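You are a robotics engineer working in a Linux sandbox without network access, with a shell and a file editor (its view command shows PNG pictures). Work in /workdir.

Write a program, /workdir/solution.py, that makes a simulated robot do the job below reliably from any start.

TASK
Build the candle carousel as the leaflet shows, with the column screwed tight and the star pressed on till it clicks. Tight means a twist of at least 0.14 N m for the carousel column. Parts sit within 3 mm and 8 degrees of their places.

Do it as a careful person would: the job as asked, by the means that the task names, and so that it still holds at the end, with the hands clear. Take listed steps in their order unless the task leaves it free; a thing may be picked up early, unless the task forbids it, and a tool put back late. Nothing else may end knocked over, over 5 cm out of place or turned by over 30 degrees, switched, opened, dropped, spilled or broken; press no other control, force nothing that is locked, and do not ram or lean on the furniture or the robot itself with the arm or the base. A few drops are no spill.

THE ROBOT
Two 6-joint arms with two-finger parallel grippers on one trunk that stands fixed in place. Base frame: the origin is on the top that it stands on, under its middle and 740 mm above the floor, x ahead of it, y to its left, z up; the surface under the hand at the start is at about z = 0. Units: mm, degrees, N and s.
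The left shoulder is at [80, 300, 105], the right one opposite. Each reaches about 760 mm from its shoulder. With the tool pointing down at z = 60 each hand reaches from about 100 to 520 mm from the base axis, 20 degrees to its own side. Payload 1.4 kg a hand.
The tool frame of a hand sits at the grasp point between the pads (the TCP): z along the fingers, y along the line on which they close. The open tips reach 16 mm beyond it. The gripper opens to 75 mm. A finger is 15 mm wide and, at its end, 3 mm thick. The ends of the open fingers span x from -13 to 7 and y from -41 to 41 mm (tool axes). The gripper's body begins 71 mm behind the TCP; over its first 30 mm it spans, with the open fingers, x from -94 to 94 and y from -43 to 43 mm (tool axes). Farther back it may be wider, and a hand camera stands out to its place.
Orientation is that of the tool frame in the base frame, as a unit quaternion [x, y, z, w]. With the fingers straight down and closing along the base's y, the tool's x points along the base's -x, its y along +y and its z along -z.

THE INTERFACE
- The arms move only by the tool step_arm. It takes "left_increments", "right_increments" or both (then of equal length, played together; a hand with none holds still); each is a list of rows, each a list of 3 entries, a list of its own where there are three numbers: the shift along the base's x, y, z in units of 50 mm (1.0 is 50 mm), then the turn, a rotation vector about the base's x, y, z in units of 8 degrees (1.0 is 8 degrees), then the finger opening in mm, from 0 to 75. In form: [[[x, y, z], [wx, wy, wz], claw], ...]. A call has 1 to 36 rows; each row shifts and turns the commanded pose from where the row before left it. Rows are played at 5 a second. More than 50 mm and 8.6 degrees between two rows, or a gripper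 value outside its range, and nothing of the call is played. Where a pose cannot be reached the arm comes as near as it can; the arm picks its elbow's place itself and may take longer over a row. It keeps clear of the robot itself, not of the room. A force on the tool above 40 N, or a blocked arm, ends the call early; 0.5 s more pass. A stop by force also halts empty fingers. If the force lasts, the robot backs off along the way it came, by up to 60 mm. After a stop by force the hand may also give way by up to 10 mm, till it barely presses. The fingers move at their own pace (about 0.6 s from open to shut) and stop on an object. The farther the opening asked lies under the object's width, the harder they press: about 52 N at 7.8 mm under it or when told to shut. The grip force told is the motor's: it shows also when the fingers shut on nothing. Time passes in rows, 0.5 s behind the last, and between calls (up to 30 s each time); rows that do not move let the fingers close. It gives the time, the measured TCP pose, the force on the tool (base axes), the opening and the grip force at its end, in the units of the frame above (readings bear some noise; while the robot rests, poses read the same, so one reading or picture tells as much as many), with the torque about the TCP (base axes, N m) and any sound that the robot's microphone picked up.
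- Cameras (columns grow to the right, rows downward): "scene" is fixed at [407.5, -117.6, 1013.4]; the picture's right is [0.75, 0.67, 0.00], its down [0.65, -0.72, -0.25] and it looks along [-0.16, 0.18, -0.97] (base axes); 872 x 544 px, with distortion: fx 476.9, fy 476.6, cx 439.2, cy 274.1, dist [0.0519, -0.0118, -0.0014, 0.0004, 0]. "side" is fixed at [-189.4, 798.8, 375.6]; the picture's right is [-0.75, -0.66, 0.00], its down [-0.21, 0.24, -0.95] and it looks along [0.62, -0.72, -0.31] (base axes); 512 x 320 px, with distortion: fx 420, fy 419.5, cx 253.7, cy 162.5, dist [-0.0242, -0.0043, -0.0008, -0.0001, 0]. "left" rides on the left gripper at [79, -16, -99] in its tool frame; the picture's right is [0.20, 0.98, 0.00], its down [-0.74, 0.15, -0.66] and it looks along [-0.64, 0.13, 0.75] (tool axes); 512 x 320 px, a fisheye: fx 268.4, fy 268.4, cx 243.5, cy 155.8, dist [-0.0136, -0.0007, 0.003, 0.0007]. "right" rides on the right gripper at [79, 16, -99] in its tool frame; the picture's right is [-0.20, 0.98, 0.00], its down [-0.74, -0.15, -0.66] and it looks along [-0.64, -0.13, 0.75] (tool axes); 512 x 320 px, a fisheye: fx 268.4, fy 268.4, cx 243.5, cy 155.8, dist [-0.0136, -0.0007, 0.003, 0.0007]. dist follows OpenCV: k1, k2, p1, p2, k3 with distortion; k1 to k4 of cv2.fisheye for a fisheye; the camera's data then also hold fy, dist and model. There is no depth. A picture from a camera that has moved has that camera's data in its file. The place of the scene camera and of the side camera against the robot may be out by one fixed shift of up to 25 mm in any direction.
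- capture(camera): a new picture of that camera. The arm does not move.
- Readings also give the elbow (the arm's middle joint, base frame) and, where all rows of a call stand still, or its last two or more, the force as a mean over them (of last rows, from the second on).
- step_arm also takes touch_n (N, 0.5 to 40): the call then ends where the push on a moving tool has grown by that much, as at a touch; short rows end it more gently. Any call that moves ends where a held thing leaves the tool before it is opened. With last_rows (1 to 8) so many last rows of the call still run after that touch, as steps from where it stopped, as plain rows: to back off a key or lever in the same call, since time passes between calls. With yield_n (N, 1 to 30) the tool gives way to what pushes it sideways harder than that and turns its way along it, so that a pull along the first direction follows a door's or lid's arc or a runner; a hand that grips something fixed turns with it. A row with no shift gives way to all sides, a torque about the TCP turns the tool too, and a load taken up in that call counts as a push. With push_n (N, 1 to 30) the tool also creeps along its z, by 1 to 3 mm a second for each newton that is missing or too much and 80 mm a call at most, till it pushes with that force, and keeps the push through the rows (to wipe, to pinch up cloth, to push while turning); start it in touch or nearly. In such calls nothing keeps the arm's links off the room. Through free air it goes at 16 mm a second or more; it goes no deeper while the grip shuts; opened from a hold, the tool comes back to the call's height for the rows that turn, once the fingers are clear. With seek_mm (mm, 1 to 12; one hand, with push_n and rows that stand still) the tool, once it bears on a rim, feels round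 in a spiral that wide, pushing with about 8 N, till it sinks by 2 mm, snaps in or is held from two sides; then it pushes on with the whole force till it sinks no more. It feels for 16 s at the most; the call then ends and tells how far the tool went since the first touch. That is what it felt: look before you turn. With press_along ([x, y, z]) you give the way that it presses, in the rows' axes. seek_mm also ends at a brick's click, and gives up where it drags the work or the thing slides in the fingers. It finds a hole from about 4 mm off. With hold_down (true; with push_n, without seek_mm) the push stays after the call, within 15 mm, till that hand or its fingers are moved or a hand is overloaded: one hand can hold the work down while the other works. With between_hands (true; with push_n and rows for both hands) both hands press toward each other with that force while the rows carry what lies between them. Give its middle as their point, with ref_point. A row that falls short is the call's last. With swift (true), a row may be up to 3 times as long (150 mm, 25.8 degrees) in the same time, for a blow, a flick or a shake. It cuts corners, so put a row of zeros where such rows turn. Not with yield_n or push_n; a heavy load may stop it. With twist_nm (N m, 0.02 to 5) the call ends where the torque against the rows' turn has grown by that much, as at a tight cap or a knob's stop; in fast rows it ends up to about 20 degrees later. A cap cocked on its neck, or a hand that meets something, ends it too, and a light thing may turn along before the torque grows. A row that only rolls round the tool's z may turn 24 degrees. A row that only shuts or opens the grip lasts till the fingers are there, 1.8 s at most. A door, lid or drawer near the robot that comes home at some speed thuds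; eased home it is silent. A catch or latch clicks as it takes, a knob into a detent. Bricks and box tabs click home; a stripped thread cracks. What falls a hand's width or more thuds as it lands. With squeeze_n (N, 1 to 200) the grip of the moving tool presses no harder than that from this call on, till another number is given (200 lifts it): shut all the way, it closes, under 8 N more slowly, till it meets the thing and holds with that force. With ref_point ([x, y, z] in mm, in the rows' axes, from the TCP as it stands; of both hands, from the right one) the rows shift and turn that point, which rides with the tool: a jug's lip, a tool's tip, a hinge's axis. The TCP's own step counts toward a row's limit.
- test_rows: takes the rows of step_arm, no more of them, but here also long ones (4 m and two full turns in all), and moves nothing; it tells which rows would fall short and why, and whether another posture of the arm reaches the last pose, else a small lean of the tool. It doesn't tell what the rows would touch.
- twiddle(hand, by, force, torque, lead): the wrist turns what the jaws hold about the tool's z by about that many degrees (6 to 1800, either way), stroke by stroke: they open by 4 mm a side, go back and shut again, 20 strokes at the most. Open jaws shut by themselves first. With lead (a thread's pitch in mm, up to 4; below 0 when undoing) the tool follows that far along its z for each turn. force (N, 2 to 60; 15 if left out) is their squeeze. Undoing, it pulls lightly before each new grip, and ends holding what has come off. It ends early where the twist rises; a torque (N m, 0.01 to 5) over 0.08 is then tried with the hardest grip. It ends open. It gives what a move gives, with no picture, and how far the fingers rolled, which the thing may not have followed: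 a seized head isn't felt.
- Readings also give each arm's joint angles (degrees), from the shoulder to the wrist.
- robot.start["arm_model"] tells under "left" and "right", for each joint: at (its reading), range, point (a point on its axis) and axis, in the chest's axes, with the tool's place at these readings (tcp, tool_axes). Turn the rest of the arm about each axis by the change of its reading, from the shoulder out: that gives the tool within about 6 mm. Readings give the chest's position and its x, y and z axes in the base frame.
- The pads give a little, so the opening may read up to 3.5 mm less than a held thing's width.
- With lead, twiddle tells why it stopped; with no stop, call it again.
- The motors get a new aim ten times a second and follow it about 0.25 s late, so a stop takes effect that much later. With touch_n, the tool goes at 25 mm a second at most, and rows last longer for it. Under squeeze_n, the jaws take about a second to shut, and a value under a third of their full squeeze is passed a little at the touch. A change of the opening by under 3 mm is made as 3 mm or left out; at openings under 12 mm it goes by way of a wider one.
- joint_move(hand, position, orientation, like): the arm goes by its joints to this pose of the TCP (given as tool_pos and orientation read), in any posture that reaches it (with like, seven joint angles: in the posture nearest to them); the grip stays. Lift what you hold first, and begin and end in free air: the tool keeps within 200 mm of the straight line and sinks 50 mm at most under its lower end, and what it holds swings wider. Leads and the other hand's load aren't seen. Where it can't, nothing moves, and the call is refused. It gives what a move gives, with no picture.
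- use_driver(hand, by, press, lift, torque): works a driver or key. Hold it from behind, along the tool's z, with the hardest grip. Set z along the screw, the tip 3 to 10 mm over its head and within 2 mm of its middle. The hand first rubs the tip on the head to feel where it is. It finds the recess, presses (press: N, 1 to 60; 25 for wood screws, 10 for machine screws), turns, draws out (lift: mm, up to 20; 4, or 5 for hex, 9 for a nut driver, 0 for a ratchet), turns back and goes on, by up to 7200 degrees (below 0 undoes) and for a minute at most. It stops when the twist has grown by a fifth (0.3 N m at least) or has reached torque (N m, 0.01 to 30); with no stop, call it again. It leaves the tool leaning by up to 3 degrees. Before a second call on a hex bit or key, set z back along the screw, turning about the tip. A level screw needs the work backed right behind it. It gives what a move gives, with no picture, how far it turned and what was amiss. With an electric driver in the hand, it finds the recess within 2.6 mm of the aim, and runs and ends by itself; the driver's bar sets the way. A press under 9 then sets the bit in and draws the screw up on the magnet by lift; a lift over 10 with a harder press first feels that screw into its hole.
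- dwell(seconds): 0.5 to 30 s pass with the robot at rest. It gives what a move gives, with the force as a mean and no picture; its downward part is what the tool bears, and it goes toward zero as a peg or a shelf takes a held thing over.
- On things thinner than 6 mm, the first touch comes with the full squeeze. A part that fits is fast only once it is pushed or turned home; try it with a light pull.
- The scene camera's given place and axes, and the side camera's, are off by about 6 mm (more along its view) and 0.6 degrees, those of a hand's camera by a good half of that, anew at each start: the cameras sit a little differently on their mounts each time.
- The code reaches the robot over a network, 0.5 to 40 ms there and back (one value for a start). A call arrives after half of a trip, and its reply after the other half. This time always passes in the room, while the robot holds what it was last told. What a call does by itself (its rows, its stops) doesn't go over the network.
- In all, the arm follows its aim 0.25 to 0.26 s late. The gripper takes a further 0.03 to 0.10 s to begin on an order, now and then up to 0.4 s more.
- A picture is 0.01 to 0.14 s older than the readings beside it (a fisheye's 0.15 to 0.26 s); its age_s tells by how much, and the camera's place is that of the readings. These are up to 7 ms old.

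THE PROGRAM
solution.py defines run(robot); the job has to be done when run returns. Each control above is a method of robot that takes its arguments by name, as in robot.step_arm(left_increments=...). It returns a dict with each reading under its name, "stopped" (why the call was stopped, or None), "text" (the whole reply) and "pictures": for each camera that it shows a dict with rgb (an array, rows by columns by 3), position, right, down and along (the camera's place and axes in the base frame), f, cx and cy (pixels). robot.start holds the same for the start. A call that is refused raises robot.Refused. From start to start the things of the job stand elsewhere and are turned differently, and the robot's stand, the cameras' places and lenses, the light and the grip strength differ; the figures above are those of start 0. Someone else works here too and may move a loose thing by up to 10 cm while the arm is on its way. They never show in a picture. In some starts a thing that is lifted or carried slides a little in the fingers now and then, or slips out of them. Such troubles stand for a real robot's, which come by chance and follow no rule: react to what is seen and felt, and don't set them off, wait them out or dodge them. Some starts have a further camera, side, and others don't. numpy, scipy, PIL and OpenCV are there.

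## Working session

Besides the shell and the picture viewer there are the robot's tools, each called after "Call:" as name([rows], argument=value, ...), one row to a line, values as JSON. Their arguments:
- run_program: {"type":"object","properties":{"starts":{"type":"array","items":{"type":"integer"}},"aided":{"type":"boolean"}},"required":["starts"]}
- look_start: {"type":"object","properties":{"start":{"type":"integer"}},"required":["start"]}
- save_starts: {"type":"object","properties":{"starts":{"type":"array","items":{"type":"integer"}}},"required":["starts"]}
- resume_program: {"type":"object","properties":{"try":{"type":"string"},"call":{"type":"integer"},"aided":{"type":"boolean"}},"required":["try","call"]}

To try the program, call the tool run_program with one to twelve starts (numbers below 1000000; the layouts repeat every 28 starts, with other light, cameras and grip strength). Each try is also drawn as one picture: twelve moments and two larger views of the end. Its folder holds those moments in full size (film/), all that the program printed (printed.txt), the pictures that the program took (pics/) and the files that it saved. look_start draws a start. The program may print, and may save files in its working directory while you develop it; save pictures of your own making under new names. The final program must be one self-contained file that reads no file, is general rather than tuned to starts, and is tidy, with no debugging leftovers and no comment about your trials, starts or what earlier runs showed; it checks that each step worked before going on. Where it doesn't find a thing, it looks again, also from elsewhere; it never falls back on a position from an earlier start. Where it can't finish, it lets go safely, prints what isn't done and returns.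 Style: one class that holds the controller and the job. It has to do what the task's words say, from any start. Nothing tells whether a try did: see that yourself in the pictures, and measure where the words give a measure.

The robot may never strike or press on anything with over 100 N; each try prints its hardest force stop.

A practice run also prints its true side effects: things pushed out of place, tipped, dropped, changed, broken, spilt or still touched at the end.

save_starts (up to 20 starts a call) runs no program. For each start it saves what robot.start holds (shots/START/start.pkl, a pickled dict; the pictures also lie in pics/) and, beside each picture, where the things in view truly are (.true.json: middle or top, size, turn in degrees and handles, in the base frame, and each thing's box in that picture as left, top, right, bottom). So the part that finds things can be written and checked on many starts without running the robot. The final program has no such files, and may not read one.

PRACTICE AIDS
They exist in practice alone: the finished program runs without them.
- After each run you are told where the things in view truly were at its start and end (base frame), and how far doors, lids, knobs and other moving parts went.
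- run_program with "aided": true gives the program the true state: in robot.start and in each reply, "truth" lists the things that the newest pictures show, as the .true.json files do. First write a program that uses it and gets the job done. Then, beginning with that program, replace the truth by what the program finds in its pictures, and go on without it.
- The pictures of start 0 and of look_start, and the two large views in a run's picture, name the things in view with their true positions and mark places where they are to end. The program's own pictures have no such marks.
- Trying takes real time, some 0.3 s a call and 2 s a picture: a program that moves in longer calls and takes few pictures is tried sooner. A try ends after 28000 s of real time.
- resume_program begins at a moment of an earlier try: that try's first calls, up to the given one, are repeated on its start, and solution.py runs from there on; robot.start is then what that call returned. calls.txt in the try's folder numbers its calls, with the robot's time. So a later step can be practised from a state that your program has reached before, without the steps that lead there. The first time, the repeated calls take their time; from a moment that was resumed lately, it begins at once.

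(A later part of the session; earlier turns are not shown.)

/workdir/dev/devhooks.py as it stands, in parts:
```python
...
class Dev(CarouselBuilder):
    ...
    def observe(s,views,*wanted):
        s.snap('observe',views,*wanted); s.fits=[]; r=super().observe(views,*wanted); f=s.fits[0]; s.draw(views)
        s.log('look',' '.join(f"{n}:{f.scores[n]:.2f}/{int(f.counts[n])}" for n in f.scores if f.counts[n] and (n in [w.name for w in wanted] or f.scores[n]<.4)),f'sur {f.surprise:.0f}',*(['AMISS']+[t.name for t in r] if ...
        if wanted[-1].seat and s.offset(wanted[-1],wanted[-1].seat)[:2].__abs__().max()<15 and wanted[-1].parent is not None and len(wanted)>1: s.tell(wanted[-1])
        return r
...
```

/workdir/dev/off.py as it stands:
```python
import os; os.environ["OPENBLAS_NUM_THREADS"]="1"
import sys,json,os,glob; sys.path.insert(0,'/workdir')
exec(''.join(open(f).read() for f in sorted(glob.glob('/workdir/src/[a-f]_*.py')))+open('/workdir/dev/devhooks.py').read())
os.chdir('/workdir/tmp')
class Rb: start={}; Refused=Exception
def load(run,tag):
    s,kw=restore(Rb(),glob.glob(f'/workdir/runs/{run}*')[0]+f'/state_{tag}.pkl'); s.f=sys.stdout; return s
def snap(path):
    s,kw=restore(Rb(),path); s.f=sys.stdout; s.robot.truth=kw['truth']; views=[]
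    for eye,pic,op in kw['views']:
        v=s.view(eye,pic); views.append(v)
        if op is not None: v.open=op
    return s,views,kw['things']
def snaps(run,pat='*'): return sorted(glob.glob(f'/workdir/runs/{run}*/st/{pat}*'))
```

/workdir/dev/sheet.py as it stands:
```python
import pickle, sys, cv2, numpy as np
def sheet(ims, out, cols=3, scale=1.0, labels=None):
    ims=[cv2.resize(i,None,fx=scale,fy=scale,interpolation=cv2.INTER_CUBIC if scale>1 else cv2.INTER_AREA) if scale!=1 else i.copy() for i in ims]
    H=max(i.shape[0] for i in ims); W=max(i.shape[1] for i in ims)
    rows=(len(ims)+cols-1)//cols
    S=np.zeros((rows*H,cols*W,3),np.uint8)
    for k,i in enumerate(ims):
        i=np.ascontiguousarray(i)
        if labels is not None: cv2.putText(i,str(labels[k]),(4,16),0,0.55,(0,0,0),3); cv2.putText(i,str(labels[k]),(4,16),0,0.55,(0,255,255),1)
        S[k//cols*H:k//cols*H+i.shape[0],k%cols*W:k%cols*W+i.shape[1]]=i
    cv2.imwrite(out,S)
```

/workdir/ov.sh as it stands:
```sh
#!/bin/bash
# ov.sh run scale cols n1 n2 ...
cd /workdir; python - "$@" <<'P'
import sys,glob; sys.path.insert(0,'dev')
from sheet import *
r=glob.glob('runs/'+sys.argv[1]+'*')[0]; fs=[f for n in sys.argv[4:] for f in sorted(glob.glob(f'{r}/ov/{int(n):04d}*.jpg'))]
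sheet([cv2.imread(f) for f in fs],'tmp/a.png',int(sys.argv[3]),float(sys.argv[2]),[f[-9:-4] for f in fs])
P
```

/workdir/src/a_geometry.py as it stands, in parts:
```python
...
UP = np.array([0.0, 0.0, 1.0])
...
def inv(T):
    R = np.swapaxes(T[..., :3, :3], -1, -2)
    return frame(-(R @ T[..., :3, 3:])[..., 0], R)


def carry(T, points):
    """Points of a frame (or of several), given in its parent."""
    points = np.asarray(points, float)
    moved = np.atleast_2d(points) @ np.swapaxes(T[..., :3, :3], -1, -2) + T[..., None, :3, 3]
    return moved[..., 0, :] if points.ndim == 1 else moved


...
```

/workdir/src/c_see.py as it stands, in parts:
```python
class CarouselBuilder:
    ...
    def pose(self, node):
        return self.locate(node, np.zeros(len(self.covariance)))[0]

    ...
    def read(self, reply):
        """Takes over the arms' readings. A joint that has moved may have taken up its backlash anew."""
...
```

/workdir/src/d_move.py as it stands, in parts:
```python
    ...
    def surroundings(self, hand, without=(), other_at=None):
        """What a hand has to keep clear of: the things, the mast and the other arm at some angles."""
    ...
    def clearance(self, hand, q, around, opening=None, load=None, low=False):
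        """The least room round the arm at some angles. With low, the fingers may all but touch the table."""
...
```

```bash
cd /workdir
f(){ sed 's/\.0\([] ,]\)/\1/g; s/  */ /g' | cut -c1-230; }; echo 22; grep -m1 -B10 -A12 "reply" runs/033_start22/log.txt | f; tail -42 runs/033_start22/moves.txt | head -8 | cut -c1-120
```

```text
22
 140 46 trim [-8.4 -2.1 -2.5 -1.1 2.1 0.2] -> [-2.7 -3.5 -0.3 -0.7 1. 0.2] 8
 146 47 look dish:0.41/1418 column:0.26/554 rack:0.33/230 candle 3:0.35/28 candle 4:0.24/23 collar:0.27/33 sur 11 AMISS column
 146 47 offset [-3.3 0.6 -1.9] rot [ 2.2 -1.4 0. ] F [('column', [342, 103, 112], -150, 0)]
 146 47 recover column True [0.4 0.39 0.4 0.38] 550 moved [ 1.1 1.2 -1.1] [-1.5 0. 1.5]
 154 47 trim [-5.2 9.4 4.3 -0. 1.3 0.1] -> [-4.1 -4.8 -1.3 -1.2 1.4 0.4] 8
 160 48 look dish:0.25/1455 column:0.14/552 rack:0.40/227 candle 2:0.39/12 candle 3:0.07/13 candle 4:0.00/11 collar:0.24/33 sur 6 AMISS dish column
 160 48 offset [-2.1 1.9 -2.9] rot [ 0.6 -1.4 0. ] F [('column', [345, 107, 112], 102, 0)]
 160 49 recover dish True [0.43 0.43 0.41 0.29] 1483 moved [1.4 4.2 0. ] [ 0.2 -0.3 -0.6]
 160 49 recover column True [0.43 0.43 0.42 0.42] 554 moved [ 1.2 -0.1 -0.2] [ 2.1 0.6 -0.6]
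 168 49 trim [-4.9 8.7 4.6 1.9 2.6 0.4] -> [-2.5 -2.5 0.4 -0.6 1.1 0.5] 8
 171 49 reply ["right hand out of reach, approached as far as the arm can: row 1 (row 1: the arm can't take that pose from this posture; short by 0 mm and 7 degrees)"]
 172 49 reply ['right hand out of reach, approached as far as the arm can: row 26 (row 26: joint 4 at its end (1 is at the shoulder); short by 6 mm and 4 degrees)']
 172 49 !! RuntimeError('the right hand was held up: out of reach') 
 172 49 > back_off
 172 49 > mount column
 172 49 > find column
 173 49 reply ['right hand out of reach, approached as far as the arm can: row 1 (row 1: joint 4 at its end (1 is at the shoulder); short by 18 mm and 5 degrees)']
 173 49 !! RuntimeError('the right hand was held up: out of reach') 
 173 49 > back_off
 173 49 > mount column
 173 49 > find column
 174 49 reply ['right hand out of reach, approached as far as the arm can: row 1 (row 1: joint 4 at its end (1 is at the shoulder); short by 17 mm and 5 degrees)']
 174 49 !! RuntimeError('the right hand was held up: out of reach') 
140 r 2 want [ 0.   -0.36  0.    1.87  0.    0.32] miss [ 0.1  -0.09  0.08 -1.82  0.1  -0.02] b [ 0.03 -0.36  0.31 -4.98
142 r 25 want [ 21.96 -29.03  49.03 -57.47  82.9  126.81] miss [ 0.58 -0.18 -0.99  1.69 -0.85 -0.04] b [ 0.07 -0.48  0.3
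144 r 25 want [ -23.08   28.96  -47.22   51.5   -78.96 -128.99] miss [-0.05 -0.39  0.89  1.5  -0.25 -0.31] b [ 0.07 -0.3
147 r 2 want [ 1.31  0.32 -2.56  0.   -1.72  2.96] miss [ 0.07  0.5  -0.53 -0.31 -0.03  0.02] b [ 0.03 -0.63  0.91 -4.44
148 r 2 want [ 0.    0.   -0.46  1.11  0.32  0.47] miss [ 0.02 -0.1  -0.47 -1.25  0.04  0.53] b [ 0.06 -0.43  0.69 -4.56
149 r 2 want [ 0.    0.34  0.    1.63  0.   -0.4 ] miss [-0.02  0.2   0.13 -1.52 -0.1   0.  ] b [ 0.07 -0.46  0.55 -5.09
150 r 2 want [ 0.    0.   -0.47  1.77  0.    0.  ] miss [ 0.03 -0.02  0.07 -1.76  0.01 -0.01] b [ 0.07 -0.4   0.6  -5.49
151 r 2 want [0.   0.   0.   1.71 0.   0.  ] miss [ 0.    0.    0.47 -1.65  0.01 -0.02] b [ 0.08 -0.41  0.62 -5.82 -0.08
```

```bash
cd /workdir; f(){ sed 's/\.0\([] ,]\)/\1/g; s/  */ /g' | cut -c1-260; }; awk '/CHECKPOINT candle4_0/{p=1} p' runs/033_start5/log.txt | f | head -44
```

```text
 309 64 CHECKPOINT candle4_0 call 309
 309 64 > mount candle 4
 309 64 > find candle 4
 313 64 look candle 4:0.38/71 sur 1 AMISS candle 4
 313 65 recover candle 4 True [0.43 0.44 0.44 0.47] 71 moved [-0.2 -0.7 -0.8] [ 0.4 1.2 -0.1]
 313 65 plan candle 4 left tilt 28 stop None
 313 65 > pick left hand candle 4
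 316 65 recover candle 4 True [0.58 0.57 0.57 0.55] 86 moved [ 0.5 -0.2 -0.7] [1.1 0.8 6.6]
 316 65 look candle 4:0.58/87 sur 1
 318 66 look candle 4:0.50/101 sur 2
 321 66 trim [ 2.4 -0.7 -2.3 0.1 -0.2 -0.1] -> [-0.3 0.1 -0.6 0.3 -0.1 0.1] 2
 322 66 look candle 4:0.49/111 sur 2
 323 66 grip candle 4 gap 14 pad in part [ 0.4 -0.6 52.9]
 323 66 > lift left hand
 325 66 look candle 4:0.39/92 sur 4 AMISS candle 4
 325 66 recover candle 4 True [0.66 0.66 0.66 0.59] 88 moved [ 2.6 -3.4 0.3] [-2. -1.4 -0.6]
 325 66 > come_over left hand
 327 67 look candle 4:0.52/88 column:0.33/76 sur 1
 330 68 look dish:0.56/2272 bell:0.24/23 bell 2:0.23/8 sur 5
 331 68 > enter left hand
 333 68 look dish:0.55/1336 candle 4:0.38/130 bell:0.36/29 sur 4 AMISS candle 4
 333 68 offset [-0.6 1.1 36.8] rot [-0.1 -0.2 -0. ] F [-4.5 -0.2 3.5] 
 333 69 recover candle 4 True [0.38 0.38 0.39 0.36] 130 moved [-0.6 1.1 1.1] [-0.3 -0. -0. ]
 343 69 trim [ 9.1 -8. -5.4 -0.7 -0.6 -0. ] -> [-4.8 3.7 -2.6 0.3 1.2 -0.5] 10
 345 69 look dish:0.43/1316 candle 4:0.40/131 candle 2:0.31/92 wheel:0.15/162 collar:0.38/48 yoke:0.29/105 column:0.31/244 sur 14
 345 69 offset [ 2.6 -8.4 33.3] rot [-3.2 -1.9 -0.1] F [-6.5 3.4 13.8] 
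 355 69 trim [-4.7 3. -3.4 0.3 1.5 0. ] -> [-7.4 6.5 -2.4 1.1 1.6 0. ] 10
 357 70 look dish:0.30/1326 candle 4:0.55/131 candle 2:0.25/94 candle 3:0.36/110 wheel:0.19/161 collar:0.32/48 bell:0.18/30 yoke:0.19/110 column:0.23/231 sur 13 AMISS dish
 357 70 offset [ 3.6 -12.3 31.1] rot [-4.4 -1.8 -0.1] F [-11.8 6.1 20.2] 
 357 70 recover dish True [0.46 0.47 0.46 0.45] 1309 moved [ 1.5 -1.2 -0.1] [ 0. 0. -0.1]
 367 71 trim [-6.1 7.7 -2.8 1.2 1.9 0. ] -> [-6. 6.5 -1.8 0.9 1.3 -0.2] 10
 369 71 look dish:0.27/1341 candle 4:0.38/131 rack:0.34/394 candle 2:0.02/94 candle 3:0.23/110 wheel:0.11/171 collar:0.09/46 bell:0.11/29 yoke:0.10/106 column:0.28/235 sur 7 AMISS dish candle 4
 369 71 offset [ 1.4 -7.6 27.2] rot [-3.2 -1.2 -0. ] F [-16.5 3.8 23.2] 
 369 71 recover dish True [0.31 0.24 0.24 0.28] 1338 moved [ 1.5 -0.3 0. ] [ 0. -0. 1.1]
 369 72 recover candle 4 True [0.54 0.55 0.53 0.55] 119 moved [ 2. -2.3 5.1] [-0.5 -0.7 -0.6]
 378 72 reply ['stops so far: 1, the hardest at 40 N', 'stopped in row 5 (left hand): the force on the tool passed its limit at 40 N (the readings are from after the stop)']
 378 72 !! RuntimeError('the left hand was held up: stopped in row 5 (left hand): the force on the tool passed its limit at 40 N (the readings are from after the stop); the commanded pose is now the measured one') 
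 378 72 > back_off
 378 72 > mount candle 4
 378 72 > come_over left hand
 379 72 reply ['stops so far: 1, the hardest at 40 N']
 379 72 !! RuntimeError('the left hand was held up: None') 
 379 72 > back_off
 380 72 reply ['stops so far: 1, the hardest at 40 N']
```

```bash
cd /workdir; grep -n -E "^(5[0-9]|6[0-9]|7[0-9]|8[0-9]|9[0-9]|1[0-3][0-9]) r" runs/033_start22/moves.txt | sed 's/^[0-9]*://; s/  */ /g' | awk 'NR%3==1' | cut -c1-175 | head -22; echo; grep -E "^(33[1-9]|34[0-3]) l" runs/033_start5/moves.txt | sed 's/  */ /g' | cut -c1-175 | head -7; ./ov.sh 033_start5 0.7 2 332 333 356 357
```

```text
50 r 5 want [-0.35 4.86 -0.07 -5.03 -0.08 0.24] miss [ 0.02 0.01 0.19 0.23 -0.06 0.15] b [ 0.08 0.08 0.04 0.09 -0.14 -0.15] f [0.2 0.77 0.5 0.54 0.56 0.35] ex 0.0
54 r 2 want [ 0. 0. 0. 0.36 -0.39 -0.32] miss [ 0.12 0.02 0.1 -0.23 0.16 -0.2 ] b [ 0.01 0.06 0.09 0.1 -0.19 0.03] f [0.2 0.78 0.51 0.55 0.56 0.43] ex 0.12
64 r 4 want [ 0.23 12.97 -1.02 -12.33 -0.47 -0.14] miss [-0.15 -0.19 0.35 0.64 -0.04 -0.3 ] b [0.1 0.44 0.58 0.78 0.05 0.18] f [0.2 0.84 0.61 0.42 0.62 0.43] ex 0.0
69 r 2 want [ 0. -0.85 2. -2.28 0. 0. ] miss [ 0.13 0.23 0.12 -0.04 0.08 -0.22] b [0.11 0.44 0.79 1.16 0.2 0.23] f [0.2 0.9 0.6 0.51 0.63 0.44] ex 0.0
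74 r 7 want [ 0.01 1.32 1.06 -1.34 0. 0. ] miss [ 0.14 -0.46 -0.77 0.34 -0.14 0.11] b [ 0.12 0.57 0.82 1.16 0.21 -0.05] f [0.2 0.92 0.59 0.5 0.63 0.49] ex 0.0
85 r 2 want [-0.6 1.28 0. 1.66 -0.42 -0.86] miss [-0.02 -0.84 0.19 -0.98 0.05 0.26] b [ 0.2 0.25 0.43 0.6 -0.26 0.07] f [0.21 0.97 0.54 0.56 0.62 0.5 ] ex 0.0
90 r 24 want [ -22.37 26.76 -44.82 51.22 -80.99 -119.34] miss [-0.06 -0.36 0.38 -0.26 0.07 -0.23] b [ 0.21 -0.13 0.54 0.08 -0.21 0.14] f [0.21 1.01 0.54 0.61 0.62 0.5 ] ex 0.0
96 r 26 want [ 23.34 -24.87 42.06 -47.55 86.98 131.66] miss [ 0.44 -0.21 -0.54 0.46 0.63 -1.15] b [ 0.12 -0.15 0.42 0.21 -0.16 -0.18] f [0.21 1.14 0.69 0.7 0.62 0.49] ex 0.0
104 r 26 want [ -24.6 25.61 -42. 48.82 -88.29 -133.36] miss [-0. 0.15 -0.12 -0.02 -0.22 0.17] b [ 0.08 -0.07 0.44 0.04 -0.27 0.02] f [0.21 1.14 0.7 0.71 0.62 0.5 ] ex 0.0
109 r 2 want [ 0. 0. 0.33 0. -0.96 -0.32] miss [ 0.14 0. -0.13 0.11 0.37 0.12] b [-0.06 -0. 0.53 -0.16 -0.17 0.08] f [0.24 1.14 0.69 0.63 0.57 0.5 ] ex 0.0
116 r 2 want [ 0.32 0.64 0. 0. 0. -0.32] miss [-0.05 0.18 -0.36 -0.08 0.04 -0.1 ] b [ 0.11 0.3 -0.22 0.31 -0.27 0.01] f [0.25 1.13 0.64 0.6 0.6 0.5 ] ex 0.0
123 r 2 want [0.95 0. 0. 0.79 1. 1.34] miss [ 0.01 0.28 -1.24 -0.72 0.02 -0.15] b [ 0.04 0.06 -0.18 -0.56 -0.3 0.12] f [0.26 1.13 0.65 0.63 0.6 0.5 ] ex 0.0
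126 r 2 want [ 0. -0.59 0. 0.85 0. 0.32] miss [ 0.13 -0.65 0.75 -0.88 0.08 0.4 ] b [ 0.03 0.24 -0.37 -1.58 -0.29 0.05] f [0.26 1.13 0.65 0.66 0.59 0.55] ex 0.0
133 r 2 want [ 0. 1.22 0. 2.79 -2.33 0. ] miss [-0.08 -0.54 0.03 -3.01 0.75 0.57] b [-0.01 -0.13 -0.41 -2.6 -0.11 0.12] f [0.25 1. 0.64 0.69 0.6 0.48] ex 0.0
136 r 2 want [0. 0. 0. 3.38 0.32 0. ] miss [ 0. 0.04 0.21 -3.35 -0.31 -0.11] b [ 0.03 -0.17 -0.29 -3.83 0.33 0.4 ] f [0.25 1. 0.64 0.72 0.63 0.48] ex 0.12
139 r 2 want [ 0. -0.4 0. 3.04 0. 0. ] miss [ 0.02 -0.37 1.36 -3.03 -0.03 0. ] b [ 0.02 -0.25 -0.23 -4.71 0.12 0.26] f [0.25 0.88 0.64 0.74 0.71 0.46] ex 0.0

331 l 4 want [ -1.86 6.19 10.9 -16.33 -1.01 -1.55] miss [ 0.06 -0.47 -0.95 1.31 0.1 0.15] b [-0.51 0.01 -0.14 -0.07 -0.22 -0.42] f [0.46 0.57 0.67 0.81 0.6 0.54] ex 0.0
334 l 2 want [ 0. 0. 3.18 -4.23 0. -0.32] miss [ 0.1 -1.23 -0.95 0.18 0.38 0.13] b [-0.47 -0.25 -0.59 0.58 -0.16 -0.33] f [0.47 0.62 0.76 0.95 0.62 0.56] ex 0.0
335 l 2 want [0. 1.4 0.81 0. 0. 0.83] miss [ 0.24 -1.48 -0.46 -0.58 0.53 -0.07] b [-0.43 -0.74 -0.9 0.64 -0.01 -0.28] f [0.47 0.62 0.82 0.97 0.62 0.57] ex 0.0
336 l 2 want [0. 0.78 1.22 0. 0. 0.89] miss [ 0.52 -0.92 -0.87 -0.82 0.53 -0.07] b [-0.33 -1.2 -1.01 0.41 0.2 -0.3 ] f [0.47 0.7 0.85 0.97 0.62 0.58] ex 0.12
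337 l 2 want [0. 1.74 0. 1.55 0. 0. ] miss [ 0. -1.14 -0.27 -0.79 0.25 0.29] b [-0.12 -1.5 -1.2 0.08 0.42 -0.32] f [0.47 0.74 0.87 0.97 0.62 0.59] ex 0.24
338 l 2 want [-0.68 0.32 1.14 0. -1.25 -1.15] miss [ 0.35 -0.77 -0.66 -0.56 0.72 0.19] b [-0.12 -1.8 -1.31 -0.21 0.52 -0.2 ] f [0.47 0.78 0.87 1.07 0.62 0.59] ex 0.0
339 l 2 want [0. 1.39 0. 1.18 0. 0.84] miss [ 0.03 -0.86 -0.69 -0.21 0.08 -0.36] b [ 0.06 -1.97 -1.45 -0.43 0.88 -0.14] f [0.49 0.79 0.89 1.07 0.66 0.61] ex 0.12
```

View /workdir/tmp/a.png

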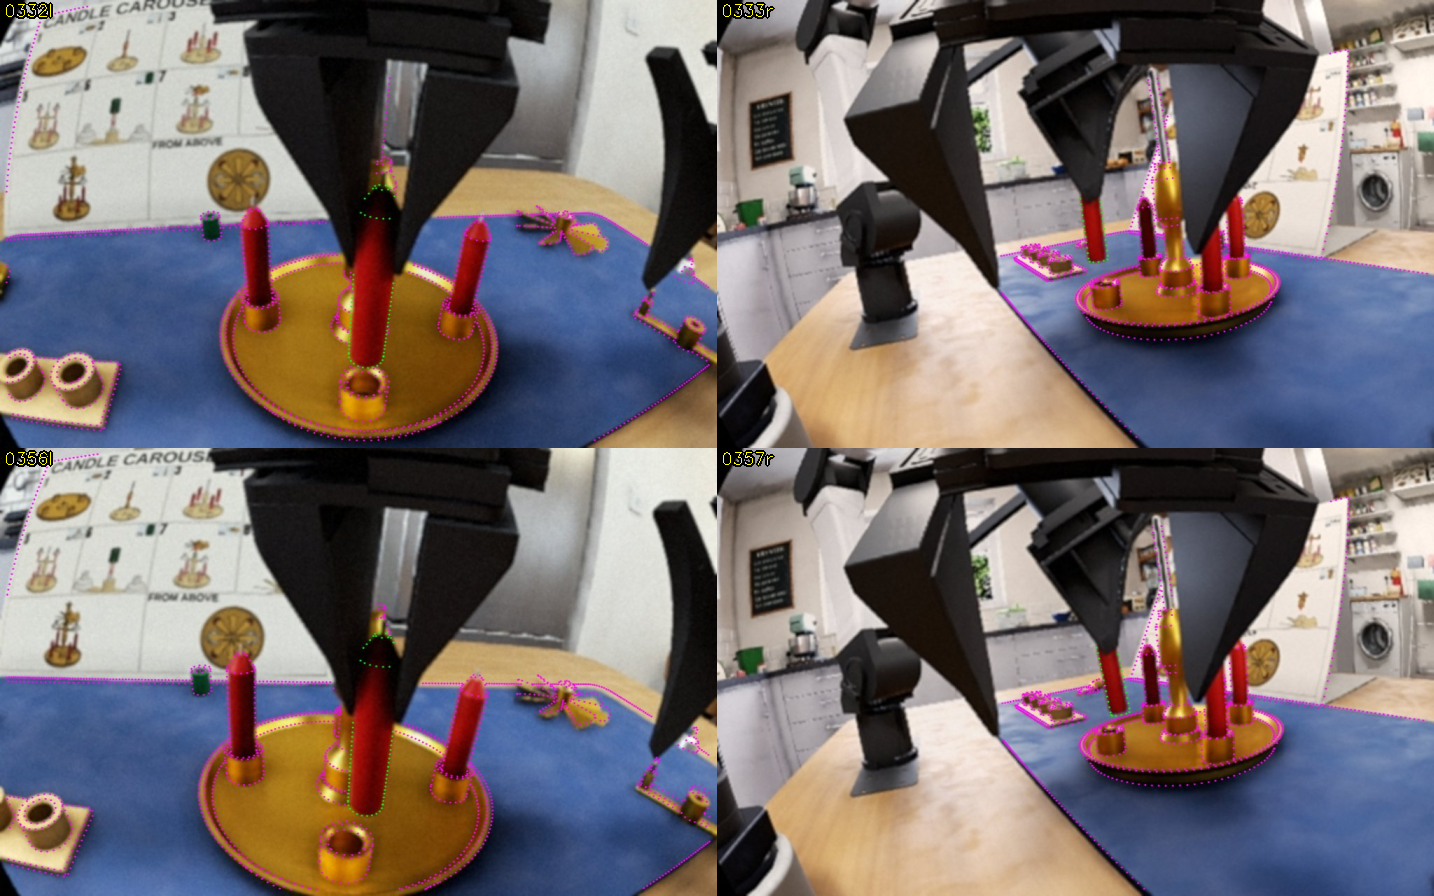

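```bash
cd /workdir; cat > tmp/c1.py <<'P'
exec(open('/workdir/dev/off.py').read())
for run,side,ns in (('033_start5','left',('0333','0345','0357')),('033_start22','right',('0081','0092','0098','0106','0114','0121','0132','0146','0160'))):
    have=sorted({os.path.basename(f)[:4] for f in snaps(run,'*observe')})
    for n in ns:
        n=min(have,key=lambda h:abs(int(h)-int(n)))
        s,views,things=snap(snaps(run,n+'*observe')[0]); s.draw=lambda *a:None; s.f=open('/dev/null','w'); s.observe(views,*things)
        h=getattr(s,side); M=inv(s.pose(h))@s.pose(s.column)
        print(run,n,'q',h.q.round(1),'tip',carry(M,178*UP).round(1),'axis',M[:3,2].round(2),'F',h.force,'cam z',s.pose(h.eye)[2,3].round(),'clear',s.clearance(h,h.q[None],s.surroundings(h,[s.column] if side=='right' else [])).round(1))
P
python tmp/c1.py; ls runs/033_start22/ov | tail -12 | tr '\n' ' '; ./ov.sh 033_start22 0.7 2 145 146 159 160
```

```text
033_start5 0333 q [ 42.9 -15.8 120.9  52.7  96.5  17.5] tip [-94.6  13.8 -50.6] axis [-0.41 -0.01 -0.91] F [-4.5 -0.2  3.5] cam z 170.0 clear [6.4]
033_start5 0345 q [ 43.7 -16.4 123.6  48.1  98.1  19. ] tip [-93.1  14.7 -53.2] axis [-0.46 -0.01 -0.89] F [-6.5  3.4 13.8] cam z 159.0 clear [3.8]
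033_start5 0357 q [ 43.1 -16.8 124.7  46.5  97.2  18.8] tip [-92.5  13.6 -55.3] axis [-0.47 -0.02 -0.88] F [-11.8   6.1  20.2] cam z 155.0 clear [3.5]
033_start22 0080 q [ 56.   13.  102.1  12.2  86.   -4.3] tip [-78.4  -0.8 -51.9] axis [-0.75  0.01 -0.66] F [-0.9 -2.6 -1.9] cam z 120.0 clear [48.6]
033_start22 0092 q [ 44.1  46.3  46.4  78.1  43.  -81.9] tip [-79.5  -0.6 -48.3] axis [-0.75  0.01 -0.66] F [-3.8 -4.  -2.1] cam z 121.0 clear [68.2]
033_start22 0100 q [ 43.6  45.1  49.9  77.   40.9 -84.2] tip [-78.1   3.  -50.5] axis [-0.75  0.04 -0.66] F [-8.1 -4.2 -3.7] cam z 115.0 clear [65.4]
033_start22 0106 q [ 43.2  45.6  48.9  78.4  40.3 -85.7] tip [-78.1   1.8 -47.4] axis [-0.75  0.04 -0.66] F [-3.  -2.9 -0.9] cam z 115.0 clear [66.7]
033_start22 0115 q [ 43.2  45.8  48.3  79.4  40.  -89.1] tip [-76.5  -1.2 -45.9] axis [-0.76 -0.   -0.65] F [-3.3 -2.5 -1.3] cam z 116.0 clear [68.6]
033_start22 0122 q [ 42.8  46.7  47.4  79.5  39.7 -91.4] tip [-80.4   1.1 -45.4] axis [-0.76 -0.03 -0.65] F [-1.7 -0.9 -1.8] cam z 113.0 clear [66.6]
033_start22 0132 q [ 43.3  47.4  44.9  79.6  41.5 -91.8] tip [-78.4   3.4 -45.6] axis [-0.74 -0.07 -0.67] F [2.3 2.8 0.8] cam z 119.0 clear [66.9]
033_start22 0146 q [ 43.1  47.4  48.2  80.   43.3 -93.3] tip [-92.8  -5.2 -56. ] axis [-0.72 -0.02 -0.7 ] F [-2.8 -3.  -2.5] cam z 105.0 clear [51.8]
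033_start22 0160 q [ 44.1  48.4  45.9  80.   45.9 -90.3] tip [-94.5  -1.7 -58.1] axis [-0.7  -0.01 -0.71] F [ 4.2  2.2 -0.2] cam z 109.0 clear [51.2]
0105l.jpg 0106r.jpg 0114l.jpg 0115r.jpg 0121l.jpg 0122r.jpg 0131l.jpg 0132r.jpg 0145l.jpg 0146r.jpg 0159l.jpg 0160r.jpg 
```

View /workdir/tmp/a.png

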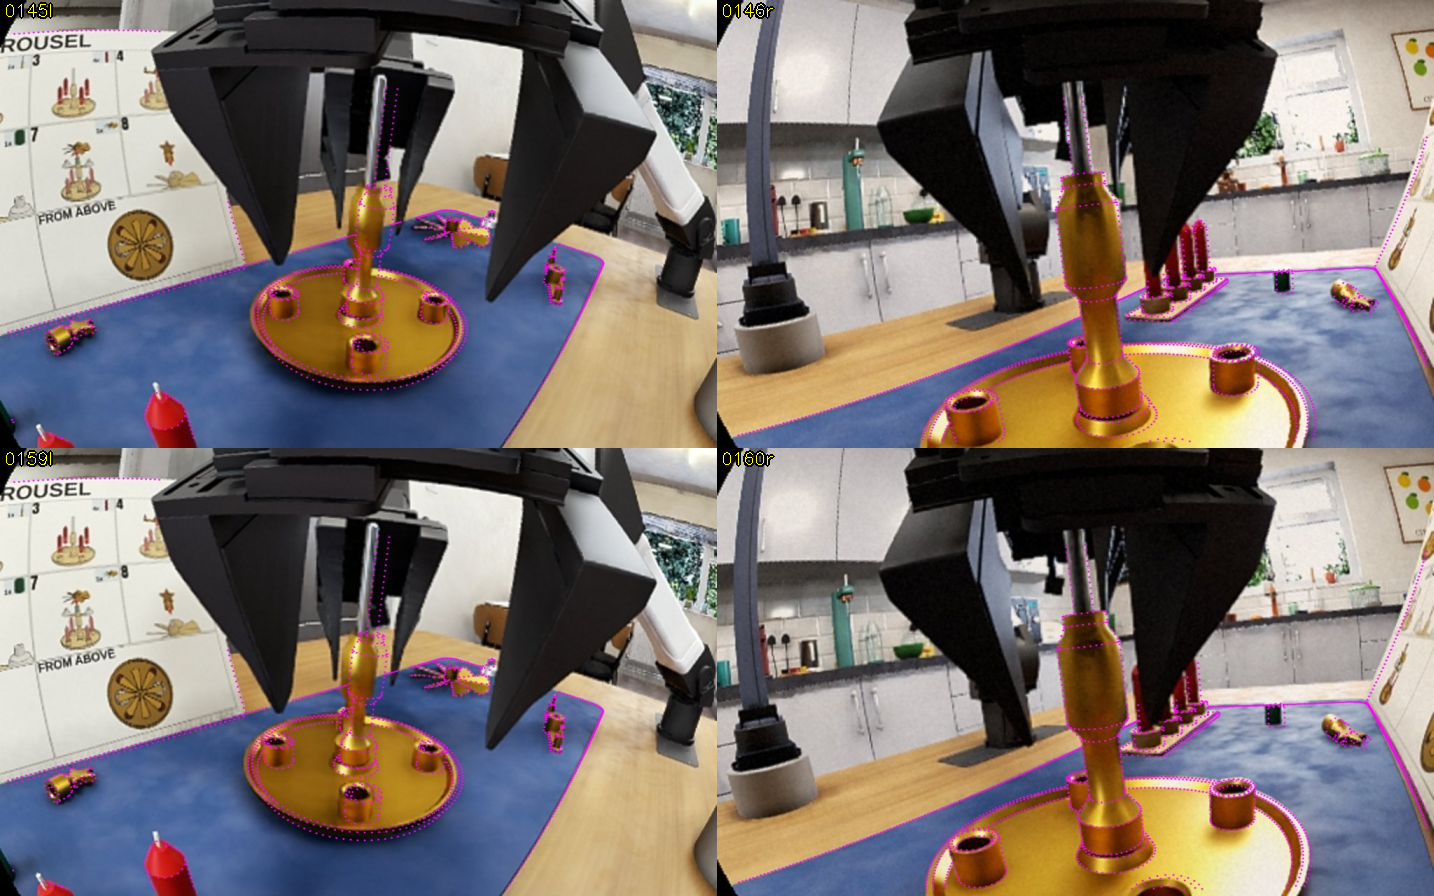

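```bash
cd /workdir && wc -l src/*.py && ls runs | tail -12
```

```text
  354 src/a_geometry.py
  139 src/b_parts.py
  255 src/c_see.py
  284 src/d_move.py
  258 src/e_find.py
  502 src/f_job.py
 1792 total
030_start32
031_start32
032_start0
032_start11
032_start24
032_start9
033_start22
033_start24
033_start25
033_start3
033_start5
033_start9
```

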